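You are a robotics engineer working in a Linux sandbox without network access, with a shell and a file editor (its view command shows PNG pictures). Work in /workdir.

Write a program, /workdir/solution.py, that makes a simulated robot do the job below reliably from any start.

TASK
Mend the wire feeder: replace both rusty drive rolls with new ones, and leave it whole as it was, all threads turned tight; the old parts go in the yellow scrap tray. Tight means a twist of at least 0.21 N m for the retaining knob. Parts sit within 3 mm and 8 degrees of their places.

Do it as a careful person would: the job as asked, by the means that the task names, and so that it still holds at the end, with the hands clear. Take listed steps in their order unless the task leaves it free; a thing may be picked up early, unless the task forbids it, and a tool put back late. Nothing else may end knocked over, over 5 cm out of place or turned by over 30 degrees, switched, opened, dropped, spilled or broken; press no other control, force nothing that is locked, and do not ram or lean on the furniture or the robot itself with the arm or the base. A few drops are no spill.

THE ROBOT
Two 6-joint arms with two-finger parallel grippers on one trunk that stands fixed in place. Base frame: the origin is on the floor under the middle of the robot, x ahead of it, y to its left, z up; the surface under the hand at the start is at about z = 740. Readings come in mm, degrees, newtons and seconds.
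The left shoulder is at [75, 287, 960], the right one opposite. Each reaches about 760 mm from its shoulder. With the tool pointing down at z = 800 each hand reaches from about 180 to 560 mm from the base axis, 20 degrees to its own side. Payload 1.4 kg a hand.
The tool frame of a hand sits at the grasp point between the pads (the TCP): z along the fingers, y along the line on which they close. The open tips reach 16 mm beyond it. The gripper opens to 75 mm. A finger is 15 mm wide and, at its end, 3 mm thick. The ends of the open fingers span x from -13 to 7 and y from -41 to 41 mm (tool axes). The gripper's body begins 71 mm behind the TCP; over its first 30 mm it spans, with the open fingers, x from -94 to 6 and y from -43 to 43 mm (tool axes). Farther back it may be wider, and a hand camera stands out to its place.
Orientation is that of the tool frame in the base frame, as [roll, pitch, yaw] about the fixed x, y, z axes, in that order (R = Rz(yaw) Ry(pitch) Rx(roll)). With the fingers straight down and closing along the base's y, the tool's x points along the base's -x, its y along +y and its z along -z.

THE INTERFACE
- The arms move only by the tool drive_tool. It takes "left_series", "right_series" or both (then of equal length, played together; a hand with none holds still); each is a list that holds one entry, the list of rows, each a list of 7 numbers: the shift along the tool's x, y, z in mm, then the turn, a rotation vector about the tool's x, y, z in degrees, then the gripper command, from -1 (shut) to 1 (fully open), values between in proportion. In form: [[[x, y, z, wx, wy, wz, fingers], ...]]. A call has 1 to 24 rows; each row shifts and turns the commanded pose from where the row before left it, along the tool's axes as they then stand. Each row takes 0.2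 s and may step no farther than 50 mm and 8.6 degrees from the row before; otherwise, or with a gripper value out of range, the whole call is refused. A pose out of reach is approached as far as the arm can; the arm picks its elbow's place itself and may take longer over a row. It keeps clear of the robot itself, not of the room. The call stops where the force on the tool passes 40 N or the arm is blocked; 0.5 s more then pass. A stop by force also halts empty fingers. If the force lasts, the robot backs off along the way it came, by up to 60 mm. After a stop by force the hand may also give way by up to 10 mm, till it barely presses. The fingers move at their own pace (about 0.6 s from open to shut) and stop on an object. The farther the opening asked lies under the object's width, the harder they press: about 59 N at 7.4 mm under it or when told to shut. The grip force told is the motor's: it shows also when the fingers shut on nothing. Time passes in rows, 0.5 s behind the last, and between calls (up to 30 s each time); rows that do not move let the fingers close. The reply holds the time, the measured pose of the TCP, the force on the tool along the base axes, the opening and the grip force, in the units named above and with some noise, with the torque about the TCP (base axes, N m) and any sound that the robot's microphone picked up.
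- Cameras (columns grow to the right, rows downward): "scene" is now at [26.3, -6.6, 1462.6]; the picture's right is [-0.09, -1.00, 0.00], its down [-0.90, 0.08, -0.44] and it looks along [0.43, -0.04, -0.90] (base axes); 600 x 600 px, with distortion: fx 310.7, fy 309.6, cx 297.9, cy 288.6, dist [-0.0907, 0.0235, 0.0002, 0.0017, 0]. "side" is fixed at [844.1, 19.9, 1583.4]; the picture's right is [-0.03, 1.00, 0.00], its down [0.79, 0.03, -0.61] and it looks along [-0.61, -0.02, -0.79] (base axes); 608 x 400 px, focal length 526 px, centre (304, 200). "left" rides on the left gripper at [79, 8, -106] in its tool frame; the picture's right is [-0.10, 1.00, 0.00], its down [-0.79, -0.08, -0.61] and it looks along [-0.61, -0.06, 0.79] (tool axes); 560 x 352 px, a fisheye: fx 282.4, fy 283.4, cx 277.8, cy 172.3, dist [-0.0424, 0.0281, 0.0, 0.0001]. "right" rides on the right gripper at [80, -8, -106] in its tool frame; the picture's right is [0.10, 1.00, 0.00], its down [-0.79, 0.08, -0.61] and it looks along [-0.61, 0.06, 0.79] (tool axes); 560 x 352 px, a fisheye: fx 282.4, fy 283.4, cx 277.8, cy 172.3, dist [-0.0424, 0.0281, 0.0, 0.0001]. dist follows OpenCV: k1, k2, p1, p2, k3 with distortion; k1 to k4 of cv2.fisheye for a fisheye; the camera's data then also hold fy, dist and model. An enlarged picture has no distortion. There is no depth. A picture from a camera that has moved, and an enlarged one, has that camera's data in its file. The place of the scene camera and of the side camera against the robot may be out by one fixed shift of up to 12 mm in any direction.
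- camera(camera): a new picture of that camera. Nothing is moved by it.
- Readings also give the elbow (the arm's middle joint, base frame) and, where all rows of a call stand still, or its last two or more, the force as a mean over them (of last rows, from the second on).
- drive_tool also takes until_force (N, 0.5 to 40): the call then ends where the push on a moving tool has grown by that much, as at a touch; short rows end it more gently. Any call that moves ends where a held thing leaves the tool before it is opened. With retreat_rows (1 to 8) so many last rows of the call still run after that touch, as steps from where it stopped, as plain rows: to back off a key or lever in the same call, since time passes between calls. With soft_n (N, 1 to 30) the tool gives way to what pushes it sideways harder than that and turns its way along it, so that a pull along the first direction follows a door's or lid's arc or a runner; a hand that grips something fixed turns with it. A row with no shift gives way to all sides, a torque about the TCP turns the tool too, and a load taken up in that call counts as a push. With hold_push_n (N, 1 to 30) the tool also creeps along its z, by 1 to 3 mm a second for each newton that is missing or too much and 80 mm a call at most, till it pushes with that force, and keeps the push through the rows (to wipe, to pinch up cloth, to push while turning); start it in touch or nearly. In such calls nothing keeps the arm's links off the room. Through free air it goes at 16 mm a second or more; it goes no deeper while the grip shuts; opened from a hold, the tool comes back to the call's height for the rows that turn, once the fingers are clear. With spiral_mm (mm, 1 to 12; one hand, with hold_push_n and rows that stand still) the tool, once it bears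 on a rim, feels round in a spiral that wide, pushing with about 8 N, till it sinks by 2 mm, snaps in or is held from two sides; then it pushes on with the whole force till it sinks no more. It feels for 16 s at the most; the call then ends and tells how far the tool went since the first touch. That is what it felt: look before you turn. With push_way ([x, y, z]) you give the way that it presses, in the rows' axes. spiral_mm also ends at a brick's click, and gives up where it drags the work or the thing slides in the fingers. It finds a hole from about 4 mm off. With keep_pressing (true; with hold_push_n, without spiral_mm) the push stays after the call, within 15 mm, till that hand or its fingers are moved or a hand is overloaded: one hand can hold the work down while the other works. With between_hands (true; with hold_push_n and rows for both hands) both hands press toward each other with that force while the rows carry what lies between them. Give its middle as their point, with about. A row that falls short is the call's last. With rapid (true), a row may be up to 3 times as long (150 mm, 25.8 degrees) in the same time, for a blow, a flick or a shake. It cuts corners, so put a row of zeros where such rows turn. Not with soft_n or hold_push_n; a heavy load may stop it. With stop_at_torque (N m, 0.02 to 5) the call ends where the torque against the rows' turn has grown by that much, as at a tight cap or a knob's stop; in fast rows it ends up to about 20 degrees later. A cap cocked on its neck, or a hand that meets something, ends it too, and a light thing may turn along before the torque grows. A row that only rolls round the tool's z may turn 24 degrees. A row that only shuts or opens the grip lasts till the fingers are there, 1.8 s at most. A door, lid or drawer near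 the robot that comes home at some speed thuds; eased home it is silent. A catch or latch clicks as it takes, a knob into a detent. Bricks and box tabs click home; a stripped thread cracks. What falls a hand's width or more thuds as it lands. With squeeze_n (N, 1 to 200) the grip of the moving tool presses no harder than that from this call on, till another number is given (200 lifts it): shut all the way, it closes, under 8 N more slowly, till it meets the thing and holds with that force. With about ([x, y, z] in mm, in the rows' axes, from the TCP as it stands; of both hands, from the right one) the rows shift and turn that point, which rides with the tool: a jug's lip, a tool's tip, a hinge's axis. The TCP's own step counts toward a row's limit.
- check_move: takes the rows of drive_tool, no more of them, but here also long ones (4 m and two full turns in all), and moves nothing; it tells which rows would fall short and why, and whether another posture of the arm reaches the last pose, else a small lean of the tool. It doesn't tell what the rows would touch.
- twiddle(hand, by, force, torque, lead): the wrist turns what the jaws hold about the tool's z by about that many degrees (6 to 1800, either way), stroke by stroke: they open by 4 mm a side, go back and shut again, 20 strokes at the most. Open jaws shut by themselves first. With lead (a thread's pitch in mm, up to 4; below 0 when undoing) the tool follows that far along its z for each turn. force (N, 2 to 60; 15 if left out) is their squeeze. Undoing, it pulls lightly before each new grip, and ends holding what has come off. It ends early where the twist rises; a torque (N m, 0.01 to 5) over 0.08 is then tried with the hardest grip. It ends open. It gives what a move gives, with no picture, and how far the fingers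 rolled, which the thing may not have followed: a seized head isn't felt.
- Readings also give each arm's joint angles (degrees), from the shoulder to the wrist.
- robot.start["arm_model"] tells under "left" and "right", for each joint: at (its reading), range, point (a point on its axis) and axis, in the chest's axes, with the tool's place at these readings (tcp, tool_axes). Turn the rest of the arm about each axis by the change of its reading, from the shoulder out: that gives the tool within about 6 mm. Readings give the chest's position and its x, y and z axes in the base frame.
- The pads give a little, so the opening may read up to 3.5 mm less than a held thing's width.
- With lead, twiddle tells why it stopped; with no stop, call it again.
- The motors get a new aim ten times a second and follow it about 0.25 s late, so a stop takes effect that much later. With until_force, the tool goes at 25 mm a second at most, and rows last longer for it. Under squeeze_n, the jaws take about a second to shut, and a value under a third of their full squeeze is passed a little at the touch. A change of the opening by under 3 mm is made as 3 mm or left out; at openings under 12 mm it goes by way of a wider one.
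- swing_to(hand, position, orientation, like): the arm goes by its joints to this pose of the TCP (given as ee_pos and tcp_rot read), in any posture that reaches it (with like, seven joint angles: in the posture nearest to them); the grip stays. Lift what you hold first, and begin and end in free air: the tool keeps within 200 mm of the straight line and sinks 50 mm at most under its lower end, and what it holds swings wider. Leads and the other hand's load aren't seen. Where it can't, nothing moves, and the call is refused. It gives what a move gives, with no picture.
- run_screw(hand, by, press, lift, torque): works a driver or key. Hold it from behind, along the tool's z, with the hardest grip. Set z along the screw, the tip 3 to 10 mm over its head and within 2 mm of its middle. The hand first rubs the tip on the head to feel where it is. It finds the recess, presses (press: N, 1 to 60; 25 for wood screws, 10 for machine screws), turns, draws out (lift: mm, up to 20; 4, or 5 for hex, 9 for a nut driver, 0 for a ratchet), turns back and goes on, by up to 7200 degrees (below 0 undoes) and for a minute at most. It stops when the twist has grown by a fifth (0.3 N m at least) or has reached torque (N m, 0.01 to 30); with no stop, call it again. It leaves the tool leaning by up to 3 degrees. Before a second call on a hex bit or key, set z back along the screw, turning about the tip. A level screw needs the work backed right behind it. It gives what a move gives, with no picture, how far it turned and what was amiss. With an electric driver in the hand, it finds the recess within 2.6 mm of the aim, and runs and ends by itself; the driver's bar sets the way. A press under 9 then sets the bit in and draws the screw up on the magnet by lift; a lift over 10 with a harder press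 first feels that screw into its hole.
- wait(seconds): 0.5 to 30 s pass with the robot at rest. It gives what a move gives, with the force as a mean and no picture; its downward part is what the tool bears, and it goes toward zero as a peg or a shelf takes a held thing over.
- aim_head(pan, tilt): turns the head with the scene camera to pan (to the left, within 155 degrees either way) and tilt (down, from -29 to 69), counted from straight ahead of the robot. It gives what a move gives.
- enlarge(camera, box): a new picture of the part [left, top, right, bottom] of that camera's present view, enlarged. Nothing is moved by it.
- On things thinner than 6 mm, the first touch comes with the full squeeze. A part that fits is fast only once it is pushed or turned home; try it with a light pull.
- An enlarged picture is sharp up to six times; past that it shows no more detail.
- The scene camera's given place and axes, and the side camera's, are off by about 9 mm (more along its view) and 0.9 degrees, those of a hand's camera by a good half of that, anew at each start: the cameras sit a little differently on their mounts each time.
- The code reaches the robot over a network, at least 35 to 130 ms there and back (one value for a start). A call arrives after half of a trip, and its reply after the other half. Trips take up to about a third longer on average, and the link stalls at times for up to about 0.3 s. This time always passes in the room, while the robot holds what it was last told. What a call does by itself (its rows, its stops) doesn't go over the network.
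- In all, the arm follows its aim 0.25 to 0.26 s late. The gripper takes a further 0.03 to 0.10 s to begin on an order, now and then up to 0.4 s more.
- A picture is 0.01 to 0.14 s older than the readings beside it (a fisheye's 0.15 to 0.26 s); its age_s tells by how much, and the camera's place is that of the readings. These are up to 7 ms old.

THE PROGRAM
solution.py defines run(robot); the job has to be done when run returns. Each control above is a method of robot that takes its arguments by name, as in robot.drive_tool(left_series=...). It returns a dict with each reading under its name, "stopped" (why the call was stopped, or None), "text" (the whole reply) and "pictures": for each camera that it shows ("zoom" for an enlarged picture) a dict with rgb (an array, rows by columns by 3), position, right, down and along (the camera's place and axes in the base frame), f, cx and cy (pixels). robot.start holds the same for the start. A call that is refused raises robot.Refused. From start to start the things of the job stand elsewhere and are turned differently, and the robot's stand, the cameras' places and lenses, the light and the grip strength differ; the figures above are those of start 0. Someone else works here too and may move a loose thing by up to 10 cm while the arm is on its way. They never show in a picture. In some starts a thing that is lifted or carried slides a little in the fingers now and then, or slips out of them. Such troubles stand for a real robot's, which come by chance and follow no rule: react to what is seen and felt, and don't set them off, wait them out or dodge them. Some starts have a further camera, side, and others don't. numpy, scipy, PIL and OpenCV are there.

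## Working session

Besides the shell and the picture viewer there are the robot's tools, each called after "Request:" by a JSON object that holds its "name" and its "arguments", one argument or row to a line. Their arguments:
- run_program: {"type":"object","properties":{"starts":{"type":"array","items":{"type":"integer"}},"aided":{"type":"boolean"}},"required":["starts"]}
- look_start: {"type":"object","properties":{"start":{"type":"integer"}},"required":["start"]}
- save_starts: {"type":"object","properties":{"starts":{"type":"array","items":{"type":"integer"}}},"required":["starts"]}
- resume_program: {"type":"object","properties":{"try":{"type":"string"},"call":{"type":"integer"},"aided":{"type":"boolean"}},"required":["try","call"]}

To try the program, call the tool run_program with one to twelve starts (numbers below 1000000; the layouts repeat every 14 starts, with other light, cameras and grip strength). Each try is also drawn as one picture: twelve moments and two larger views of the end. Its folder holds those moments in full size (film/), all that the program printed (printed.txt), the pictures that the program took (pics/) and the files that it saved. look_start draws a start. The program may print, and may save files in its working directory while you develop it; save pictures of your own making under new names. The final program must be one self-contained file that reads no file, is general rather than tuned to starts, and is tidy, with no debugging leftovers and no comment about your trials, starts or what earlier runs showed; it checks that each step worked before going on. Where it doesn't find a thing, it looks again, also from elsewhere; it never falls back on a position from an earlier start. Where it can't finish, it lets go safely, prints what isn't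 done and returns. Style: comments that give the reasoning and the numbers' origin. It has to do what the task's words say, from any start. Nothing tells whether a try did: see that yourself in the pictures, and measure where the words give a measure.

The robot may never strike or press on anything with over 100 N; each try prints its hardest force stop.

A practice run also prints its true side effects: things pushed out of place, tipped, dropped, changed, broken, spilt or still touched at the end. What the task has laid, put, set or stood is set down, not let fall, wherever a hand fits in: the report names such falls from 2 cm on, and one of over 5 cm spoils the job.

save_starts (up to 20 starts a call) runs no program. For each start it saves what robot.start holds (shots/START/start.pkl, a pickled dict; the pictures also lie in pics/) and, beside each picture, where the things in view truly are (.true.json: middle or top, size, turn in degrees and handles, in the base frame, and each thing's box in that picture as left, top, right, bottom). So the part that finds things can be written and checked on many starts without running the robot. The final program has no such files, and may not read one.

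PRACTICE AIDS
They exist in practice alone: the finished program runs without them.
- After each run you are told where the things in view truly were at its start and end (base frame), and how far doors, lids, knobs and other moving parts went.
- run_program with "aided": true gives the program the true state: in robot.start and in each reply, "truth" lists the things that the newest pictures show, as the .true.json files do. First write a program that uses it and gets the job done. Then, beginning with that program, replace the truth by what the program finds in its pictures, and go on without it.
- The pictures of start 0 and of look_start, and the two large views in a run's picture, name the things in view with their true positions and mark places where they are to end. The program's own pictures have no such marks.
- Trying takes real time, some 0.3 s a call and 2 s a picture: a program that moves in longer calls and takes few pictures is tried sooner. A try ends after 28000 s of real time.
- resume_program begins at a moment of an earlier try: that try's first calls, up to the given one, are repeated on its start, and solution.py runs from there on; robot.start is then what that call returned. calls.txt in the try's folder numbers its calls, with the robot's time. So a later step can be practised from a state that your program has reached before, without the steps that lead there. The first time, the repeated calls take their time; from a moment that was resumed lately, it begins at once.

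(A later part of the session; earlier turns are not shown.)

```bash
cd /workdir; ls; ls src dev runs; wc -l src/*; cat src/10_geometry.py src/20_shapes.py
```

```text
dev
pics
runs
shots
solution.py
src
start0
dev:
ba0.py
ba1.py
ba2.py
ba3.py
base0.py
e1.py
e2.py
e3.py
e4.py
fing.py
fing2.py
hooks.py
kin.py
lib.py
lib2.py
mk1.sh
mk2.sh
mont.py
t1.py
t10.py
t11.py
t2.py
t3.py
t4.py
t5.py
t6.py
t7.py
t8.py
t9.py
trk.py
v1.py

runs:
002_start9
003_start9
004_start0
004_start10
004_start7
005_start9
006_start20
006_start21
006_start22
006_start23
006_start24
006_start25
007_start30
007_start7
008_start9
009_start9
010_start9
011_start9

src:
10_geometry.py
20_shapes.py
30_vision.py
40_arm.py
45_hand.py
  100 src/10_geometry.py
  175 src/20_shapes.py
  171 src/30_vision.py
  195 src/40_arm.py
  111 src/45_hand.py
  752 total
import cv2
import numpy as np

inv = np.linalg.inv
norm = np.linalg.norm
UP = np.array([0.0, 0, 1])


class GiveUp(Exception):
    """A step could not be done, in spite of its retries."""


# ---------------------------------------------------------------- geometry
# Poses are 4 x 4 matrices; lengths are in mm and angles in degrees.

def rot(vector):
    return cv2.Rodrigues(np.radians(np.asarray(vector, float)))[0]


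def rotvec(R):
    return np.degrees(cv2.Rodrigues(np.ascontiguousarray(R))[0].ravel())


def pose(R=np.eye(3), p=(0, 0, 0)):
    T = np.eye(4)
    T[:3, :3], T[:3, 3] = R, p
    return T


def shift(x=0.0, y=0.0, z=0.0):
    return pose(p=(x, y, z))


def spin(angle):
    return pose(rot((0, 0, angle)))


def squared(axes, origin):
    """The pose with these three axes, whose figures come rounded."""
    U, _, Vt = np.linalg.svd(np.array(axes, float).T)
    return pose(U @ Vt, origin)


def apply(T, points):
    return np.asarray(points, float) @ T[:3, :3].T + T[:3, 3]


def gap(A, B):
    """The shift and the turn, in base axes, that take pose A to pose B."""
    return np.r_[B[:3, 3] - A[:3, 3], rotvec(B[:3, :3] @ A[:3, :3].T)]


def nudged(T, step):
    """The inverse of gap: T, shifted and turned about its own origin."""
    return pose(rot(step[3:]) @ T[:3, :3], T[:3, 3] + step[:3])


def wrap(angle, period=360.0):
    return (angle + period / 2) % period - period / 2


def heading(T):
    return np.degrees(np.arctan2(T[1, 0], T[0, 0]))


def lean(T):
    """The angle between a pose's z axis and the vertical."""
    return np.degrees(np.arccos(np.clip(T[2, 2], -1, 1)))


def aim(yaw, tilt):
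    """A tool orientation. At (0, 0) the fingers point down and the hand's camera
    is on the robot's side; tilt swings the tips away from the camera's side
    about the closing axis, so the pads stay upright."""
    return pose(rot((0, 0, yaw)) @ rot((0, -tilt, 0)) @ np.diag([-1.0, 1, -1]))


def circle(x, y, radius, n=48, phase=0.0):
    a = np.radians(phase) + np.arange(n) * 2 * np.pi / n
    return np.c_[x + radius * np.cos(a), y + radius * np.sin(a)]


def rect(x0, x1, y0, y1):
    y0, y1 = sorted((y0, y1))
    return np.array([[x0, y0], [x1, y0], [x1, y1], [x0, y1]], float)


def steps(span, step):
    """Values step apart from -span to span, with 0 among them."""
    return np.arange(-(span // step), span // step + 1) * float(step)


def lattice(x=(0,), y=(0,), z=(0,)):
    return np.stack(np.meshgrid(x, y, z, indexing='ij'), -1).reshape(-1, 3).astype(float)


def raised(outline, z):
    return np.c_[outline, np.full(len(outline), float(z))]


# ---------------------------------------------------------------- shapes

# What a surface looks like. PLAIN things only hide others.
DARK, RED, PLATE, STEEL, RUST, PLAIN = range(1, 7)


class Shape:
    """Prisms (outline, bottom, top, skin) along z, and points on their edges.

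    Each point knows its edge's direction and the two faces that meet there, which
    tells from where it is seen. A clockwise outline is a hole.
    """

    def __init__(self, prisms, spacing):
        self.prisms, rows = prisms, []

        def add(points, *columns):
            rows.append(np.hstack([points] + [np.ones((len(points), 1)) * c for c in columns]))

        for outline, bottom, top, skin in prisms:
            if skin in (RED, PLAIN):
                continue
            sides = np.roll(outline, -1, 0) - outline
            lengths = norm(sides, axis=1)
            along = raised(sides / lengths[:, None], 0)
            outward = np.cross(along, UP)
            counts = np.maximum(1, np.round(lengths / spacing)).astype(int)
            k = np.repeat(np.arange(len(outline)), counts)
            shares = np.concatenate([(np.arange(n) + 0.5) / n for n in counts])
            rim = outline[k] + sides[k] * shares[:, None]
            add(raised(rim, top), along[k], UP, outward[k], [skin, True])
            add(raised(rim, bottom), along[k], -UP, outward[k], [skin, True])
            for z in np.linspace(bottom, top, int((top - bottom) / spacing) + 1)[1:-1]:
                add(raised(outline, z), UP, np.roll(outward, 1, 0), outward, [skin, False])
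        rows = np.vstack(rows)
        self.points, self.along, self.face, self.other = (rows[:, i:i + 3] for i in (0, 3, 6, 9))
        self.skin, self.rim = rows[:, 12].astype(int), rows[:, 13] > 0

    def facing(self, eye):
        to_eye = eye - self.points
        return (to_eye * self.face).sum(1) > 0, (to_eye * self.other).sum(1) > 0


class Fixture(Shape):
    """A shape seen from above, known by its outlines and the colours on their two sides."""

    # For the skin inside and the skin outside: the mix of red, green and blue that rises outward.
    CONTRASTS = {(DARK, PLATE): (0, 1, 0), (PLATE, RED): (1, -1, 0), (STEEL, DARK): (0, -1, 0),
                 (RUST, PLATE): (-1, 1, 0), (RUST, DARK): (-1, 1, 0)}

    def edges(self, view, T):
        """The edge points that show at pose T, with their pixels, normals and colour mixes."""
        one, other = self.facing(inv(T)[:3, 3])
        k = np.flatnonzero(one != other)
        pixels, normals = view.across(T, self.points[k], self.along[k])
        outward = view.pixels(apply(T, self.points[k] + 0.1 * (self.face[k] + self.other[k]))) - pixels
        normals *= np.sign((outward * normals).sum(1))[:, None]
        probes = pixels + np.array([-1.5, 2, 3.5])[:, None, None] * normals
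        inside, near, far = sample(view.paint(T, self.prisms), probes, cv2.INTER_NEAREST)
        mix = np.zeros((len(k), 3))
        for (a, b), colour in self.CONTRASTS.items():
            mix[(self.skin[k] == a) & (inside == a) & (near == b) & (far == b)] = colour
        use = mix.any(1)
        return self.points[k[use]], pixels[use], normals[use], mix[use]

    def match(self, view, T, reach):
        points, pixels, normals, mix = view.in_sight(self.edges(view, T))
        offset, found = peaks((slopes(view.smooth, pixels, normals, reach) * mix[:, None]).sum(2), 2.5)
        return points, pixels + offset[:, None] * normals, normals, found


class Part(Shape):
    """A loose part, about round, with its bore as the last prism. It is known by all
    its edges, whatever their colour: steel mirrors the room, and anything may lie behind.

    period is the turn after which it looks the same. The pads hold it at the yaw flats,
    where the opening reads width; the tool's point pad is then on its axis, and the
    finger tips reach down to tips.
    """

    def __init__(self, name, prisms, period, flats, width, pad, tips):
        super().__init__(prisms, 1.2)
        self.name, self.period, self.flats = name, period, flats
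        self.width, self.pad, self.tips = width, np.array(pad, float), tips
        self.radius, self.half = norm(self.points[:, :2], axis=1).max(), self.points[:, 2].max()
        self.hull = np.vstack([raised(circle(0, 0, self.radius, 16), z) for z in (-self.half, self.half)])

    def grasp(self, yaw, tilt):
        """The tool's pose, in the part's axes, that holds it upright."""
        T = aim(yaw, tilt) @ shift(*-self.pad)
        return shift(z=self.tips - apply(T, FINGER_EDGE)[:, 2].min()) @ T

    def edges(self, view, T):
        eye = inv(T)[:3, 3]
        one, other = self.facing(eye)
        k = np.flatnonzero(np.where(self.rim, one | other, one != other))
        # An edge is hidden if its line of sight runs through the part.
        rays = eye - self.points[k]
        rays /= norm(rays, axis=1)[:, None]
        probes = self.points[k] + np.array([0, 1, 2, 4, 7, 11, 16])[:, None, None] * rays
        radius, z = norm(probes[..., :2], axis=2), probes[..., 2]
        solid = np.any([(z > bottom) & (z < top) & (radius < norm(outline, axis=1).min() - 0.3)
                        for outline, bottom, top, _ in self.prisms[:-1]], axis=0)
        k = k[~(solid & (radius > norm(self.prisms[-1][0][0]))).any(0)]
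        return (self.points[k], *view.across(T, self.points[k], self.along[k]))

    def match(self, view, T, reach):
        points, pixels, normals = view.in_sight(self.edges(view, T))
        offset, found = peaks(norm(slopes(view.even, pixels, normals, reach), axis=2), 1.2)
        return points, pixels + offset[:, None] * normals, normals, found


# ---------------------------------------------------------------- dimensions
# All were fitted to close-up pictures from many sides, to about 0.2 mm. Places are in
# the feeder's frame: the origin is on the table, midway under the two shafts; x runs
# from the feeder's front to its back, y to the left.

TABLE_Z = 740.0                 # in the robot's base frame, as the task gives it
SHAFT_Y = 34.0
PLATE_TOP, HEX_TOP, STUD_TOP = 58.0, 82.3, 92.0
ROLL_SEAT, KNOB_SEAT = 77.0, 95.0       # the heights of the parts' middles when fitted
PITCH = 1.25                    # M8, right-handed; the knob is off after 6 turns
TRAY_SIZE, TRAY_FLOOR, TRAY_RIM = (150.0, 130.0), 4.0, 30.0


def cog(x, y, teeth, root, tip, phase):
    """A gear's outline. A tooth takes 0.72 of the pitch at its foot and 0.26 at its crest."""
    a = np.radians(phase + (np.arange(teeth)[:, None] + [-.36, -.13, .13, .36]).ravel() * 360 / teeth)
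    return np.c_[x, y] + np.tile([root, tip, tip, root], teeth)[:, None] * np.c_[np.cos(a), np.sin(a)]


def feeder_prisms():
    """The feeder without rolls and knobs."""
    prisms = [(rect(-61, 102, -122, 122), 0, 52, RED),                  # body
              (rect(-53.1, 94.4, -104.9, 104.9), 56.5, 57, PLATE),      # plate, as its rounded edge shows
              (rect(-6, 46, -154, -122), 0, 50, PLAIN),                 # torch socket
              (rect(-46, -20, -146, 146), 0, 6, PLAIN),                 # feet
              (cog(-21, 0, 16, 15.1, 17.95, 2.8), 58.9, 66.1, DARK)]    # pinion
    for y, half in ((0, 3.75), (90, 6.75), (-90, 6.75)):                # wire guides and their tubes
        prisms += [(rect(14.85, 26.2, y - half, y + half), 58.4, 80.7, DARK),
                   (rect(18, 23, y - half - 7, y + half + 7), 74, 79.7, PLAIN)]
    for side in (1, -1):
        y = side * SHAFT_Y
        lever = apply(shift(48.9, side * 88) @ spin(side * -52), raised(rect(-10, 47, -8, 8), 0))[:, :2]
        prisms += [(cog(0, y, 22, 21.55, 24.4, 10.2), 58.9, 66.1, DARK),
                   (circle(0, y, 14, 24), 66.1, 71, STEEL),             # the roll's seat
                   (circle(0, y, 10.2, 6, 30), 71, HEX_TOP, PLAIN),
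                   (circle(0, y, 4.3, 8), HEX_TOP, STUD_TOP, PLAIN),
                   (lever, 58, 70.2, PLATE),                            # the idler's lever, pivot and roll
                   (circle(48.9, side * 88, 5, 12), 70.2, 72.4, DARK),
                   (circle(77.5, side * 51.3, 16.5, 16), 60, 82, PLAIN)]
    return prisms


def knob_outline():
    a = np.arange(64) * np.pi / 32
    return (13.95 + np.cos(8 * a))[:, None] * np.c_[np.cos(a), np.sin(a)]


# The outline of a finger as its hand's camera sees it, in tool axes, with y counted
# outward from the pad: down the slanting back, across the tip and up the front.
FINGER_EDGE = np.array([[-47.4, 2, -31.5], [-17.6, 0, 1.3], [-5.1, 0, 15.4], [5, 0, 15.3],
                        [5.9, 2.6, 16], [6, 7.5, -12.1], [5.9, 20.7, -43.5]])

# The bore is 0.4 mm wider all round than the shaft, and turns 5 degrees either way on it.
ROLL = Part('roll', [(circle(0, 0, 19.37), -4.5, 6, STEEL), (circle(0, 0, 20), 2.8, 5.4, STEEL),
                     (circle(0, 0, 20), -1.15, 1.15, STEEL), (circle(0, 0, 20), -5.4, -2.8, STEEL),
                     (circle(0, 0, 10.66, 6, 30)[::-1], -6, 6, STEEL)],
            period=60, flats=None, width=39.2, pad=(-1.5, 0, 11), tips=-5)
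# Each pad bears on two of the eight lobes, so the knob can't rock in the grip.
KNOB = Part('knob', [(knob_outline(), -3.7, 11.7, DARK), (circle(0, 0, 12.45, 32), -12, -1, STEEL),
                     (circle(0, 0, 4.45, 24)[::-1], -12, 11.7, DARK)],
            period=45, flats=22.5, width=27, pad=(-3, 0, 8), tips=-5)
```

```bash
cd /workdir; cat src/30_vision.py
```

```text
# ---------------------------------------------------------------- pictures

def camera_pose(picture):
    return squared([picture['right'], picture['down'], picture['along']], picture['position'])


def project(lens, Q):
    """The pixels of points given in a camera's axes, through that camera's lens."""
    xy = Q[..., :2] / np.maximum(Q[..., 2:], 1e-3)
    if 'dist' in lens:
        k, r2 = lens['dist'], np.minimum((xy ** 2).sum(-1, keepdims=True), 1e4) + 1e-12
        if lens.get('model') == 'fisheye':
            a = np.arctan(np.sqrt(r2))
            xy = xy * a * (1 + a ** 2 * (k[0] + a ** 2 * (k[1] + a ** 2 * (k[2] + a ** 2 * k[3])))) / np.sqrt(r2)
        else:
            xy = (xy * (1 + r2 * (k[0] + r2 * (k[1] + r2 * k[4])) + 2 * (xy @ [k[3], k[2]])[..., None])
                  + r2 * [k[3], k[2]])
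    # Pixel centres lie at whole numbers in OpenCV, at halves in the camera's data.
    return xy * [lens['f'], lens.get('fy', lens['f'])] + [lens['cx'] - 0.5, lens['cy'] - 0.5]


def sample(image, pixels, how=cv2.INTER_LINEAR):
    if not pixels.size:
        return np.zeros(pixels.shape[:2] + image.shape[2:], image.dtype)
    pixels = np.clip(pixels, -1e4, 1e4).astype(np.float32)
    return cv2.remap(image, pixels[..., 0], pixels[..., 1], how, borderMode=cv2.BORDER_REPLICATE)


class View:
    """A picture, with the place of its camera and of whatever blocks its sight."""

    def __init__(self, picture, place, blockers=()):
        self.lens, self.place = picture, place
        self.rgb = np.ascontiguousarray(picture['rgb'])
        self.smooth = cv2.GaussianBlur(self.rgb.astype(np.float32), (0, 0), 0.8)
        self.even = 60 * np.log(self.smooth + 25)       # edges on black count as much as those on grey
        self.size = np.array(self.rgb.shape[1::-1])
        self.blocked = np.zeros(self.rgb.shape[:2], np.uint8)
        for corners in blockers:
            cv2.fillConvexPoly(self.blocked, cv2.convexHull(self.fixed(corners)), 1, shift=3)

    def pixels(self, Q):
        return project(self.lens, Q)

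    def fixed(self, Q):
        """Pixels in eighths, as OpenCV's drawing takes them."""
        return np.clip(self.pixels(Q) * 8, -1e6, 1e6).round().astype(np.int32)

    def clear(self, pixels):
        """Which of these pixels are in the picture and not blocked."""
        column, row = np.moveaxis(np.clip(pixels.round(), 0, self.size - 1).astype(int), -1, 0)
        return (self.blocked[row, column] == 0) & (pixels > 4).all(-1) & (pixels < self.size - 5).all(-1)

    def in_sight(self, edges):
        use = self.clear(edges[1])
        return [column[use] for column in edges]

    def edge_maps(self, slack):
        """For each of eight directions: how surely an edge across it lies within slack pixels."""
        dx, dy = (cv2.Sobel(self.even, -1, *order, scale=1 / 8) for order in ((1, 0), (0, 1)))
        angle = 0.5 * np.arctan2(2 * (dx * dy).sum(2), (dx * dx - dy * dy).sum(2))
        strength = np.clip(np.sqrt((dx * dx + dy * dy).sum(2)) / 2.5 - 0.4, 0, 1)
        disc = cv2.getStructuringElement(cv2.MORPH_ELLIPSE, (2 * slack + 1,) * 2)
        maps = np.array([cv2.blur(cv2.dilate(strength * np.clip(
            1.8 - abs(wrap(angle * 8 / np.pi - way, 8)) * 1.5, 0, 1), disc), (slack | 1,) * 2) for way in range(8)])
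        # What can't be seen speaks neither for a pose nor against it.
        maps[:, self.blocked > 0] = maps[:, [0, -1]] = maps[:, :, [0, -1]] = 0.3
        return maps

    def across(self, T, points, along):
        """The pixels of edge points at pose T (in the camera's axes), and the unit normals there."""
        pixels = self.pixels(apply(T, points))
        d = self.pixels(apply(T, points + 0.1 * along)) - pixels
        return pixels, d[:, ::-1] * [-1, 1] / np.maximum(norm(d, axis=1), 1e-9)[:, None]

    def paint(self, T, prisms):
        """The skin that each pixel should show; low and far prisms are painted first."""
        skins, eye = np.zeros_like(self.blocked), inv(T)[:3, 3]
        for outline, bottom, top, skin in sorted(prisms, key=lambda p: (p[2], -norm(p[0].mean(0) - eye[:2]))):
            low, high = (self.fixed(apply(T, raised(outline, z))) for z in (bottom, top))
            for wall in np.stack([low, np.roll(low, -1, 0), np.roll(high, -1, 0), high], 1):
                cv2.fillConvexPoly(skins, wall, skin, shift=3)
            cv2.fillPoly(skins, [high], skin, shift=3)
        return skins


def slopes(image, pixels, normals, reach):
    """The image's slope along each normal, every half pixel out to reach either way."""
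    s = np.arange(-reach - 1.5, reach + 1.6, 0.5)
    lines = pixels[:, None] + s[:, None] * normals[:, None]
    aside = normals[:, None, ::-1] * [1.5, -1.5]
    values = sum(sample(image, lines + k * aside) for k in (-1, 0, 1)) / 3
    return (values[:, 4:] - values[:, :-4]) / 2


def peaks(strength, least):
    """Where each row of slopes peaks, in pixels from its middle, and whether it is a real edge."""
    s = (np.arange(strength.shape[1]) - strength.shape[1] // 2) / 2
    i, j = 1 + (strength * (1 - 0.3 * (s / s[-1]) ** 2))[:, 1:-1].argmax(1), np.arange(len(strength))
    a, b, c = strength[j, i - 1], strength[j, i], strength[j, i + 1]
    found = (b > least) & (b > np.maximum(a, c) - 0.12 * least)
    return s[i] + 0.25 * np.clip((c - a) / np.maximum(2 * b - a - c, 1e-9), -2, 2), found


def fit(view, shape, T, reaches, doubt):
    """Moves a shape's pose T, in the camera's axes, till its edges lie on the picture's.

    Edges are sought ever nearer by reaches (pixels). The pose is taken to be out by about
    doubt, along and about its own axes. Returns it with the share of the edge points
    that are within a pixel.
    """
    prior, stiffness = T, 1 / np.square(doubt)
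    for reach in reaches:
        points, targets, normals, found = shape.match(view, T, reach)
        if found.sum() < 20:
            return T, 0.0
        scale = max(reach / 2.5, 0.7)
        for _ in range(3):
            Q = apply(T, points)
            miss = ((targets - view.pixels(Q)) * normals).sum(1)
            G = view.lens['f'] / Q[:, 2:] * np.c_[normals, -(normals * Q[:, :2]).sum(1) / Q[:, 2]] @ T[:3, :3]
            J = np.c_[G, np.radians(np.cross(points, G))]
            weight = found / (1 + (miss / scale) ** 2) ** 2 / scale ** 2      # strays count for little
            step = np.linalg.solve(J.T @ (weight[:, None] * J) + np.diag(stiffness),
                                   J.T @ (weight * miss) + stiffness * gap(np.eye(4), inv(T) @ prior))
            T = T @ pose(rot(step[3:]), step[:3])
    return T, float(np.mean(found & (abs(miss) < 1)))


def search(view, shape, guesses, shifts, step, doubt, tries=5):
    """The best pose of a shape among all guesses, each moved by all shifts (step mm apart).

    A quick score, how much edge of the right direction lies near the shape's edge points,
    picks a few unlike poses; the one that then fits best is returned, with its share.
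    Poses are in the frame that the view's place is in.
    """
    to_camera = inv(view.place)
    shifts = shifts @ to_camera[:3, :3].T
    guesses = [to_camera @ T for T in guesses]
    slack = int(np.ceil(0.6 * step * view.lens['f'] / norm(apply(guesses[0], shape.points.mean(0)))))
    maps = view.edge_maps(slack)
    scores = np.zeros((len(guesses), len(shifts)))
    for i, T in enumerate(guesses):
        points, _, normals = shape.edges(view, T)[:3]
        if len(points):
            k = np.linspace(0, len(points) - 1, 120).astype(int)
            way = np.round(np.arctan2(normals[k, 1], normals[k, 0]) * 8 / np.pi).astype(int) % 8
            pixels = view.pixels(apply(T, points[k]) + shifts[:, None])
            column, row = np.clip(pixels.round(), 0, view.size - 1).astype(int).transpose(2, 0, 1)
            scores[i] = maps[way, row, column].mean(1)
    results = []
    for _ in range(tries):
        i, j = np.unravel_index(scores.argmax(), scores.shape)
        reaches = np.geomspace(max(1.5 * slack, 3), 2, 5).round()
        results.append(fit(view, shape, shift(*shifts[j]) @ guesses[i], reaches, doubt))
        alike = np.array([norm(gap(guesses[i], T)) < 8 for T in guesses])
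        scores[np.ix_(alike, norm(shifts - shifts[j], axis=1) < 2.2 * step)] = -1
    T, share = max(results, key=lambda result: result[1])
    return view.place @ T, share


def enlarge(robot, camera, point, size):
    """An enlarged picture, size raw pixels wide, around a point in the camera's axes."""
    lens = robot.start['pictures'][camera]
    # The enlargement is square, as wide as its box; a flat box lets it come nearer the edge.
    half = np.array([size / 2, size / 8])
    middle = np.clip(project(lens, np.array(point, float)), half, lens['rgb'].shape[1::-1] - half)
    box = [int(round(v)) for v in (*(middle - half), *(middle + half))]
    return robot.enlarge(camera=camera, box=box)['pictures']['zoom']
```

```bash
cd /workdir; cat src/40_arm.py src/45_hand.py
```

```text
# ---------------------------------------------------------------- the arms

class Chain:
    """One arm's kinematics, from the model that the robot gives at the start."""

    JOINTS = [0, 1, 3, 4, 5, 6]     # the third of the seven readings never moves

    def __init__(self, start, side):
        model, chest = start['arm_model'][side], np.array(start['chest position'])
        self.at, limits, points, axes = (
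            np.array(model[key], float)[self.JOINTS] for key in ('at', 'range', 'point', 'axis'))
        self.points = points + chest
        self.axes = axes / norm(axes, axis=1)[:, None]
        self.low, self.high = limits.T
        self.tool = squared(model['tool_axes'], model['tcp'] + chest)

    def forward(self, q):
        """The tool's pose, and how it changes per degree of each joint."""
        R, p, axes, points = np.eye(3), np.zeros(3), [], []
        for axis, point, angle in zip(self.axes, self.points, q - self.at):
            axes.append(R @ axis)
            points.append(R @ point + p)
            R = R @ rot(axis * angle)
            p = points[-1] - R @ point
        T = pose(R, p) @ self.tool
        return T, np.c_[np.radians(np.cross(axes, T[:3, 3] - points)), axes].T

    def inverse(self, T, q, low=-np.inf, high=np.inf):
        """The joints for pose T, near q. Where a joint is at low or high, the
        position is kept and the orientation gives way."""
        q, weight = np.array(q, float), np.array([1, 1, 1, .3, .3, .3])
        for _ in range(40):
            F, J = self.forward(q)
            J, miss = J * weight[:, None], gap(F, T) * weight
            step = np.linalg.solve(J.T @ J + 1e-4 * np.eye(6), J.T @ miss)
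            ended = ((q <= low) & (step < 0)) | ((q >= high) & (step > 0))
            if ended.any():
                J[:, ended] = 0
                step = np.linalg.solve(J.T @ J + 1e-4 * np.eye(6), J.T @ miss)
            size = abs(step).max()
            q = np.clip(q + step * min(1, 20 / max(size, 1e-9)), low, high)
            if size < 0.01:
                break
        return q

    def seed(self, T):
        """Joints to start the search from: the arm faces the pose, half
        stretched, and the last joint makes up the yaw."""
        x, y = T[:2, 3] - self.points[0, :2]
        bearing = np.degrees(np.arctan2(y, x))
        yaw = np.degrees(np.arctan2(-T[0, 1], T[1, 1]))
        first, last = self.axes[0] @ UP, -self.axes[5] @ self.tool[:3, 2]     # the arms are mirrored
        return np.clip([first * bearing, 40, 90, 50, 90, last * wrap(yaw - bearing)], self.low, self.high)


class Arm:
    """An arm that is told where its tool is truly to go.

    The joints read up to some degrees wrong. Each look at the feeder tells where
    the hand truly is, and a Kalman filter puts that down to six joint offsets
    and a shift of the arm's foot, so that it carries over to other postures.
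    """

    # A joint rests this many degrees short of its command (measured by
    # reversing each joint in small steps).
    STICTION = np.array([.22, .65, .35, .2, .28, .28])

    def __init__(self, robot, side):
        self.robot, self.side = robot, side
        self.chain = Chain(robot.start, side)
        self.base = shift(z=-TABLE_Z)   # the robot's base in the feeder's frame, once that is found
        self.errors = np.zeros(9)
        self.doubt = np.diag([1.0, 1, 1, 2, 2, 2, 8, 8, 5]) ** 2
        self.rest = np.zeros(6)         # what the latest look left unexplained
        self.opening = 75.0             # as commanded
        self.take(robot.start)
        self.command = self.reading

    def take(self, reply):
        def value(name):
            return np.array(reply[f'{self.side}_{name}'], float)
        roll, pitch, yaw = value('tcp_rot')
        self.reading = pose(rot((0, 0, yaw)) @ rot((0, pitch, 0)) @ rot((roll, 0, 0)), value('ee_pos'))
        self.q = self.chain.inverse(self.reading, value('joint angles')[Chain.JOINTS])
        self.force, self.torque = value('ft_force'), value('ft_torque')
        self.width = float(value('width'))

    def modelled(self, q):
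        return shift(*self.errors[6:]) @ self.base @ self.chain.forward(q + self.errors[:6])[0]

    def placed(self, q):
        """Where the tool truly is when the joints read q."""
        return nudged(self.modelled(q), self.rest)

    @property
    def now(self):
        return self.placed(self.q)

    def learn(self, T):
        """Takes in that the tool has been seen to be at T."""
        self.doubt += np.diag([.05] * 6 + [.3] * 3) ** 2
        J = self.chain.forward(self.q + self.errors[:6])[1]
        H = np.c_[np.kron(np.eye(2), self.base[:3, :3]) @ J, np.eye(6)[:, :3]]
        gain = self.doubt @ H.T @ inv(H @ self.doubt @ H.T + np.diag([.8] * 3 + [.25] * 3) ** 2)
        self.errors += gain @ gap(self.modelled(self.q), T)
        self.doubt -= gain @ H @ self.doubt
        self.rest = gap(self.modelled(self.q), T)

    def joints(self, T, near=None):
        """The readings at which the tool is truly at T, or as near as it gets."""
        chain, offsets = self.chain, self.errors[:6]
        T = inv(self.base) @ shift(*-self.errors[6:]) @ nudged(T, -self.rest)
        q = chain.seed(T) if near is None else near
        # 2 degrees are kept from each end, for the friction lead.
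        return chain.inverse(T, q + offsets, chain.low + offsets + 2, chain.high + offsets - 2) - offsets

    def reaches(self, T, slack=0.5):
        return abs(gap(self.placed(self.joints(T)), T)).max() < slack

    def send(self, steps, **options):
        """Plays (joints, opening) pairs as rows. Returns False if it was stopped."""
        for first in range(0, len(steps), 24):
            rows = []
            for q, self.opening in steps[first:first + 24]:
                row = np.zeros(6)
                if q is not None:
                    # The robot rounds a row to 0.1; unless that is followed
                    # here, its command and ours drift apart.
                    D = inv(self.command) @ self.chain.forward(q)[0]
                    row = np.r_[D[:3, 3], rotvec(D[:3, :3])].round(1)
                    self.command = self.command @ pose(rot(row[3:]), row[:3])
                rows.append([*row.tolist(), float(np.clip(self.opening / 37.5 - 1, -1, 1))])
            reply = self.robot.drive_tool(**{self.side + '_series': [rows]}, **options)
            self.take(reply)
            if reply['stopped']:
                self.command = self.reading
                return False
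        return True

    def rows(self, way, pace, turn, lead=True):
        """Joint commands through the joint positions of way, at most pace mm
        and turn degrees apart, each ahead by the friction it will meet."""
        out, last, ahead = [], self.chain.inverse(self.command, self.q), np.zeros(6)
        before = self.q
        for q in way:
            if lead:
                ahead = np.clip(ahead + (q - before) / 0.3, -1, 1)
            goal, before = q + ahead * self.STICTION, q
            poses = [self.chain.forward(last + (goal - last) * t)[0] for t in np.linspace(0, 1, 7)]
            gaps = np.array([gap(A, B) for A, B in zip(poses, poses[1:])])
            n = int(6 * max(norm(gaps[:, :3], axis=1).max() / pace, norm(gaps[:, 3:], axis=1).max() / turn)) + 1
            out += [last + (goal - last) * (i + 1) / n for i in range(n)]
            last = goal
        return out

    def through(self, poses):
        way = [self.q]
        for T in poses:
            way.append(self.joints(T, way[-1]))
        return way[1:]

    def move(self, T, pace=30, opening=None, **options):
        """A straight move, for short ways."""
        A, step = self.now, gap(self.now, T)
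        n = int(norm(step[:3]) / 25) + 1
        way = self.through([nudged(A, step * (i + 1) / n) for i in range(n)])
        return self.play(self.rows(way, pace, 8) + [None], opening, **options)

    def swing(self, T, opening=None):
        """A move by the joints, for long ways through free air."""
        return self.play(self.rows([self.joints(T)], 35, 8) + [None], opening)

    def play(self, rows, opening=None, **options):
        opening = self.opening if opening is None else opening
        return self.send([(q, opening) for q in rows], **options)

    def grip(self, opening):
        self.play([None, None], opening)

    def settle(self, T, within=0.5, height=1.0):
        """Creeps to T against the joints' friction; a joint that hasn't
        budged gets a little more each time."""
        more = np.zeros(6)
        for _ in range(8):
            miss = gap(self.now, T)
            if norm(miss[:2]) < within and abs(miss[2]) < height and norm(miss[3:]) < 1:
                return True
            before, step = self.q, self.joints(T, self.q) - self.q
            way = np.sign(step) * (abs(step) > 0.06)
            more = np.where(more * way > 0, more, 0)
            self.play(self.rows([before + step + 0.85 * way * self.STICTION + more], 30, 8, lead=False))
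            more = np.where(abs(self.q - before) < 0.05, more + 0.1 * way, 0)
        return False


class FingerOutline:
    """The fingers' outlines in pictures at several openings, in the hand camera's given axes."""

    def __init__(self, views, to_camera):
        self.views, self.to_camera = views, to_camera

    def match(self, _, T, reach):
        counts = (16, 10, 6, 2, 16, 16)
        k = np.repeat(np.arange(len(counts)), counts)
        shares = np.concatenate([(np.arange(n) + 0.5) / n * 0.8 + 0.1 for n in counts])
        sides = np.diff(FINGER_EDGE, axis=0)[k]
        columns = []
        for view, opening in self.views:
            for sign in (1, -1):
                points = (FINGER_EDGE[k] + shares[:, None] * sides + [0, opening / 2, 0]) * [1, sign, 1]
                points = apply(self.to_camera, points)
                along = -sign * sides * [1, sign, 1] @ self.to_camera[:3, :3].T / 30
                points, pixels, normals = view.in_sight((points, *view.across(T, points, along)))
                offset, found = peaks(slopes(view.smooth, pixels, normals, reach)[..., 1], 2.5)
                columns.append((points, pixels + offset[:, None] * normals, normals, found))
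        return [np.concatenate(column) for column in zip(*columns)]


def finger_blocks(opening):
    """The corners of convex blocks, in tool axes, that hold the fingers with a little to spare."""
    sections = [(18, -8, 8, 5), (-15, -36, 9, 11), (-72, -90, 10, 38)]      # z, x from and to, thickness
    return [np.array([(x, sign * (opening / 2 + y), z) for z, *xs, thick in pair for x in xs for y in (-1.5, thick)])
            for sign in (1, -1) for pair in zip(sections, sections[1:])]


class Hand(Arm):
    """An arm with its camera, and the part that it holds."""

    def __init__(self, robot, side):
        super().__init__(robot, side)
        self.mount = inv(self.reading) @ camera_pose(robot.start['pictures'][side])
        self.part = None
        self.load = None        # the held part's pose in tool axes

    def look(self, point=None, size=None, past_load=True):
        """The whole picture, or an enlargement around a point."""
        place = self.now @ self.mount
        if point is None:
            picture = self.robot.camera(camera=self.side)['pictures'][self.side]
        else:
            picture = enlarge(self.robot, self.side, apply(inv(place), point), size)
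        blocks = finger_blocks(self.width) if past_load else []
        if self.part and past_load:
            blocks.append(apply(self.load, self.part.hull * 1.15))
        return View(picture, place, [apply(inv(self.mount), block) for block in blocks])

    def calibrate(self):
        """Finds how the camera sits on its mount, from the fingers at two openings."""
        views = []
        for opening in (68, 36):
            self.play([None] * 3, opening)
            views.append((View(enlarge(self.robot, self.side, (0, 0.14, 1), 200), None), self.width))
        # The task gives about 5 mm and 0.5 degrees, more along the view.
        T, share = fit(views[0][0], FingerOutline(views, inv(self.mount)), np.eye(4),
                       (45, 40, 30, 20, 15, 10, 8, 6, 4, 3, 2, 2), (4, 4, 7, .35, .35, .35))
        if share > 0.75:
            self.mount = self.mount @ inv(T)
        return share > 0.75

    def fix(self, feeder, span=0):
        """Finds the hand's true pose from a look at the feeder; it may be span mm out."""
        y = np.clip(self.now[1, 3], -SHAFT_Y, SHAFT_Y)
        view = self.look((0, y, 65), 280)
        T, share = fit(view, feeder, inv(view.place), (8, 6, 4, 3, 2, 2), (20, 20, 20, 5, 5, 5))
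        seen = view.place @ T
        if share < 0.7 or span:
            span = max(span, 12)
            guesses = [spin(yaw) for yaw in steps(span / 5, 2)]
            shifts = lattice(steps(span, 3), steps(span, 3), steps(span / 2, 6))
            seen, share = search(view, feeder, guesses, shifts, 4, (20, 20, 20, 5, 5, 5))
        if share > 0.6:
            self.learn(inv(seen) @ self.now)
        return share > 0.6

    def find(self, part, near, span):
        """The pose of a part that stands within span mm of near, or None."""
        view = self.look(near[:3, 3], self.frame(near[:3, 3], part.radius + span + 10))
        step = max(0.8, span / 14)
        guesses = [near @ spin(turn) for turn in np.arange(0, part.period, 7.5)]
        shifts = lattice(steps(span, step), steps(span, step), steps(min(span, 8), 3 * step))
        T, share = search(view, part, guesses, shifts, step, (5, 5, 5, 1, 1, 10))
        return T if share > 0.5 else None

    def frame(self, point, radius):
        """How many raw pixels a picture must span to hold a ball of this radius."""
        distance = norm(point - (self.now @ self.mount)[:3, 3])
        return np.clip(2 * radius / distance * self.robot.start['pictures'][self.side]['f'], 95, 300)

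    def measure(self):
        """Finds how the held part sits. Between the pads it can slide, and turn about
        the closing axis and about its own."""
        middle = apply(self.now, self.load[:3, 3])
        view = self.look(middle, self.frame(middle, self.part.radius + 14), past_load=False)
        view.place = self.mount
        for span, pitch, step in ((4, 5, 0.7), (14, 45, 1.2)):
            turns = steps(self.part.period / 2 if self.part.flats is None else 0, 7.5)
            guesses = [nudged(self.load @ spin(turn), np.array([0, 0, 0, 0, angle, 0]))
                       for angle in steps(pitch, 5) for turn in turns]
            T, share = search(view, self.part, guesses, lattice(x=steps(span, step), z=steps(span, step)),
                              step, (3, 3, 3, 3, 3, 10))
            if share > 0.6:
                self.load = T
                return True
        return False
```

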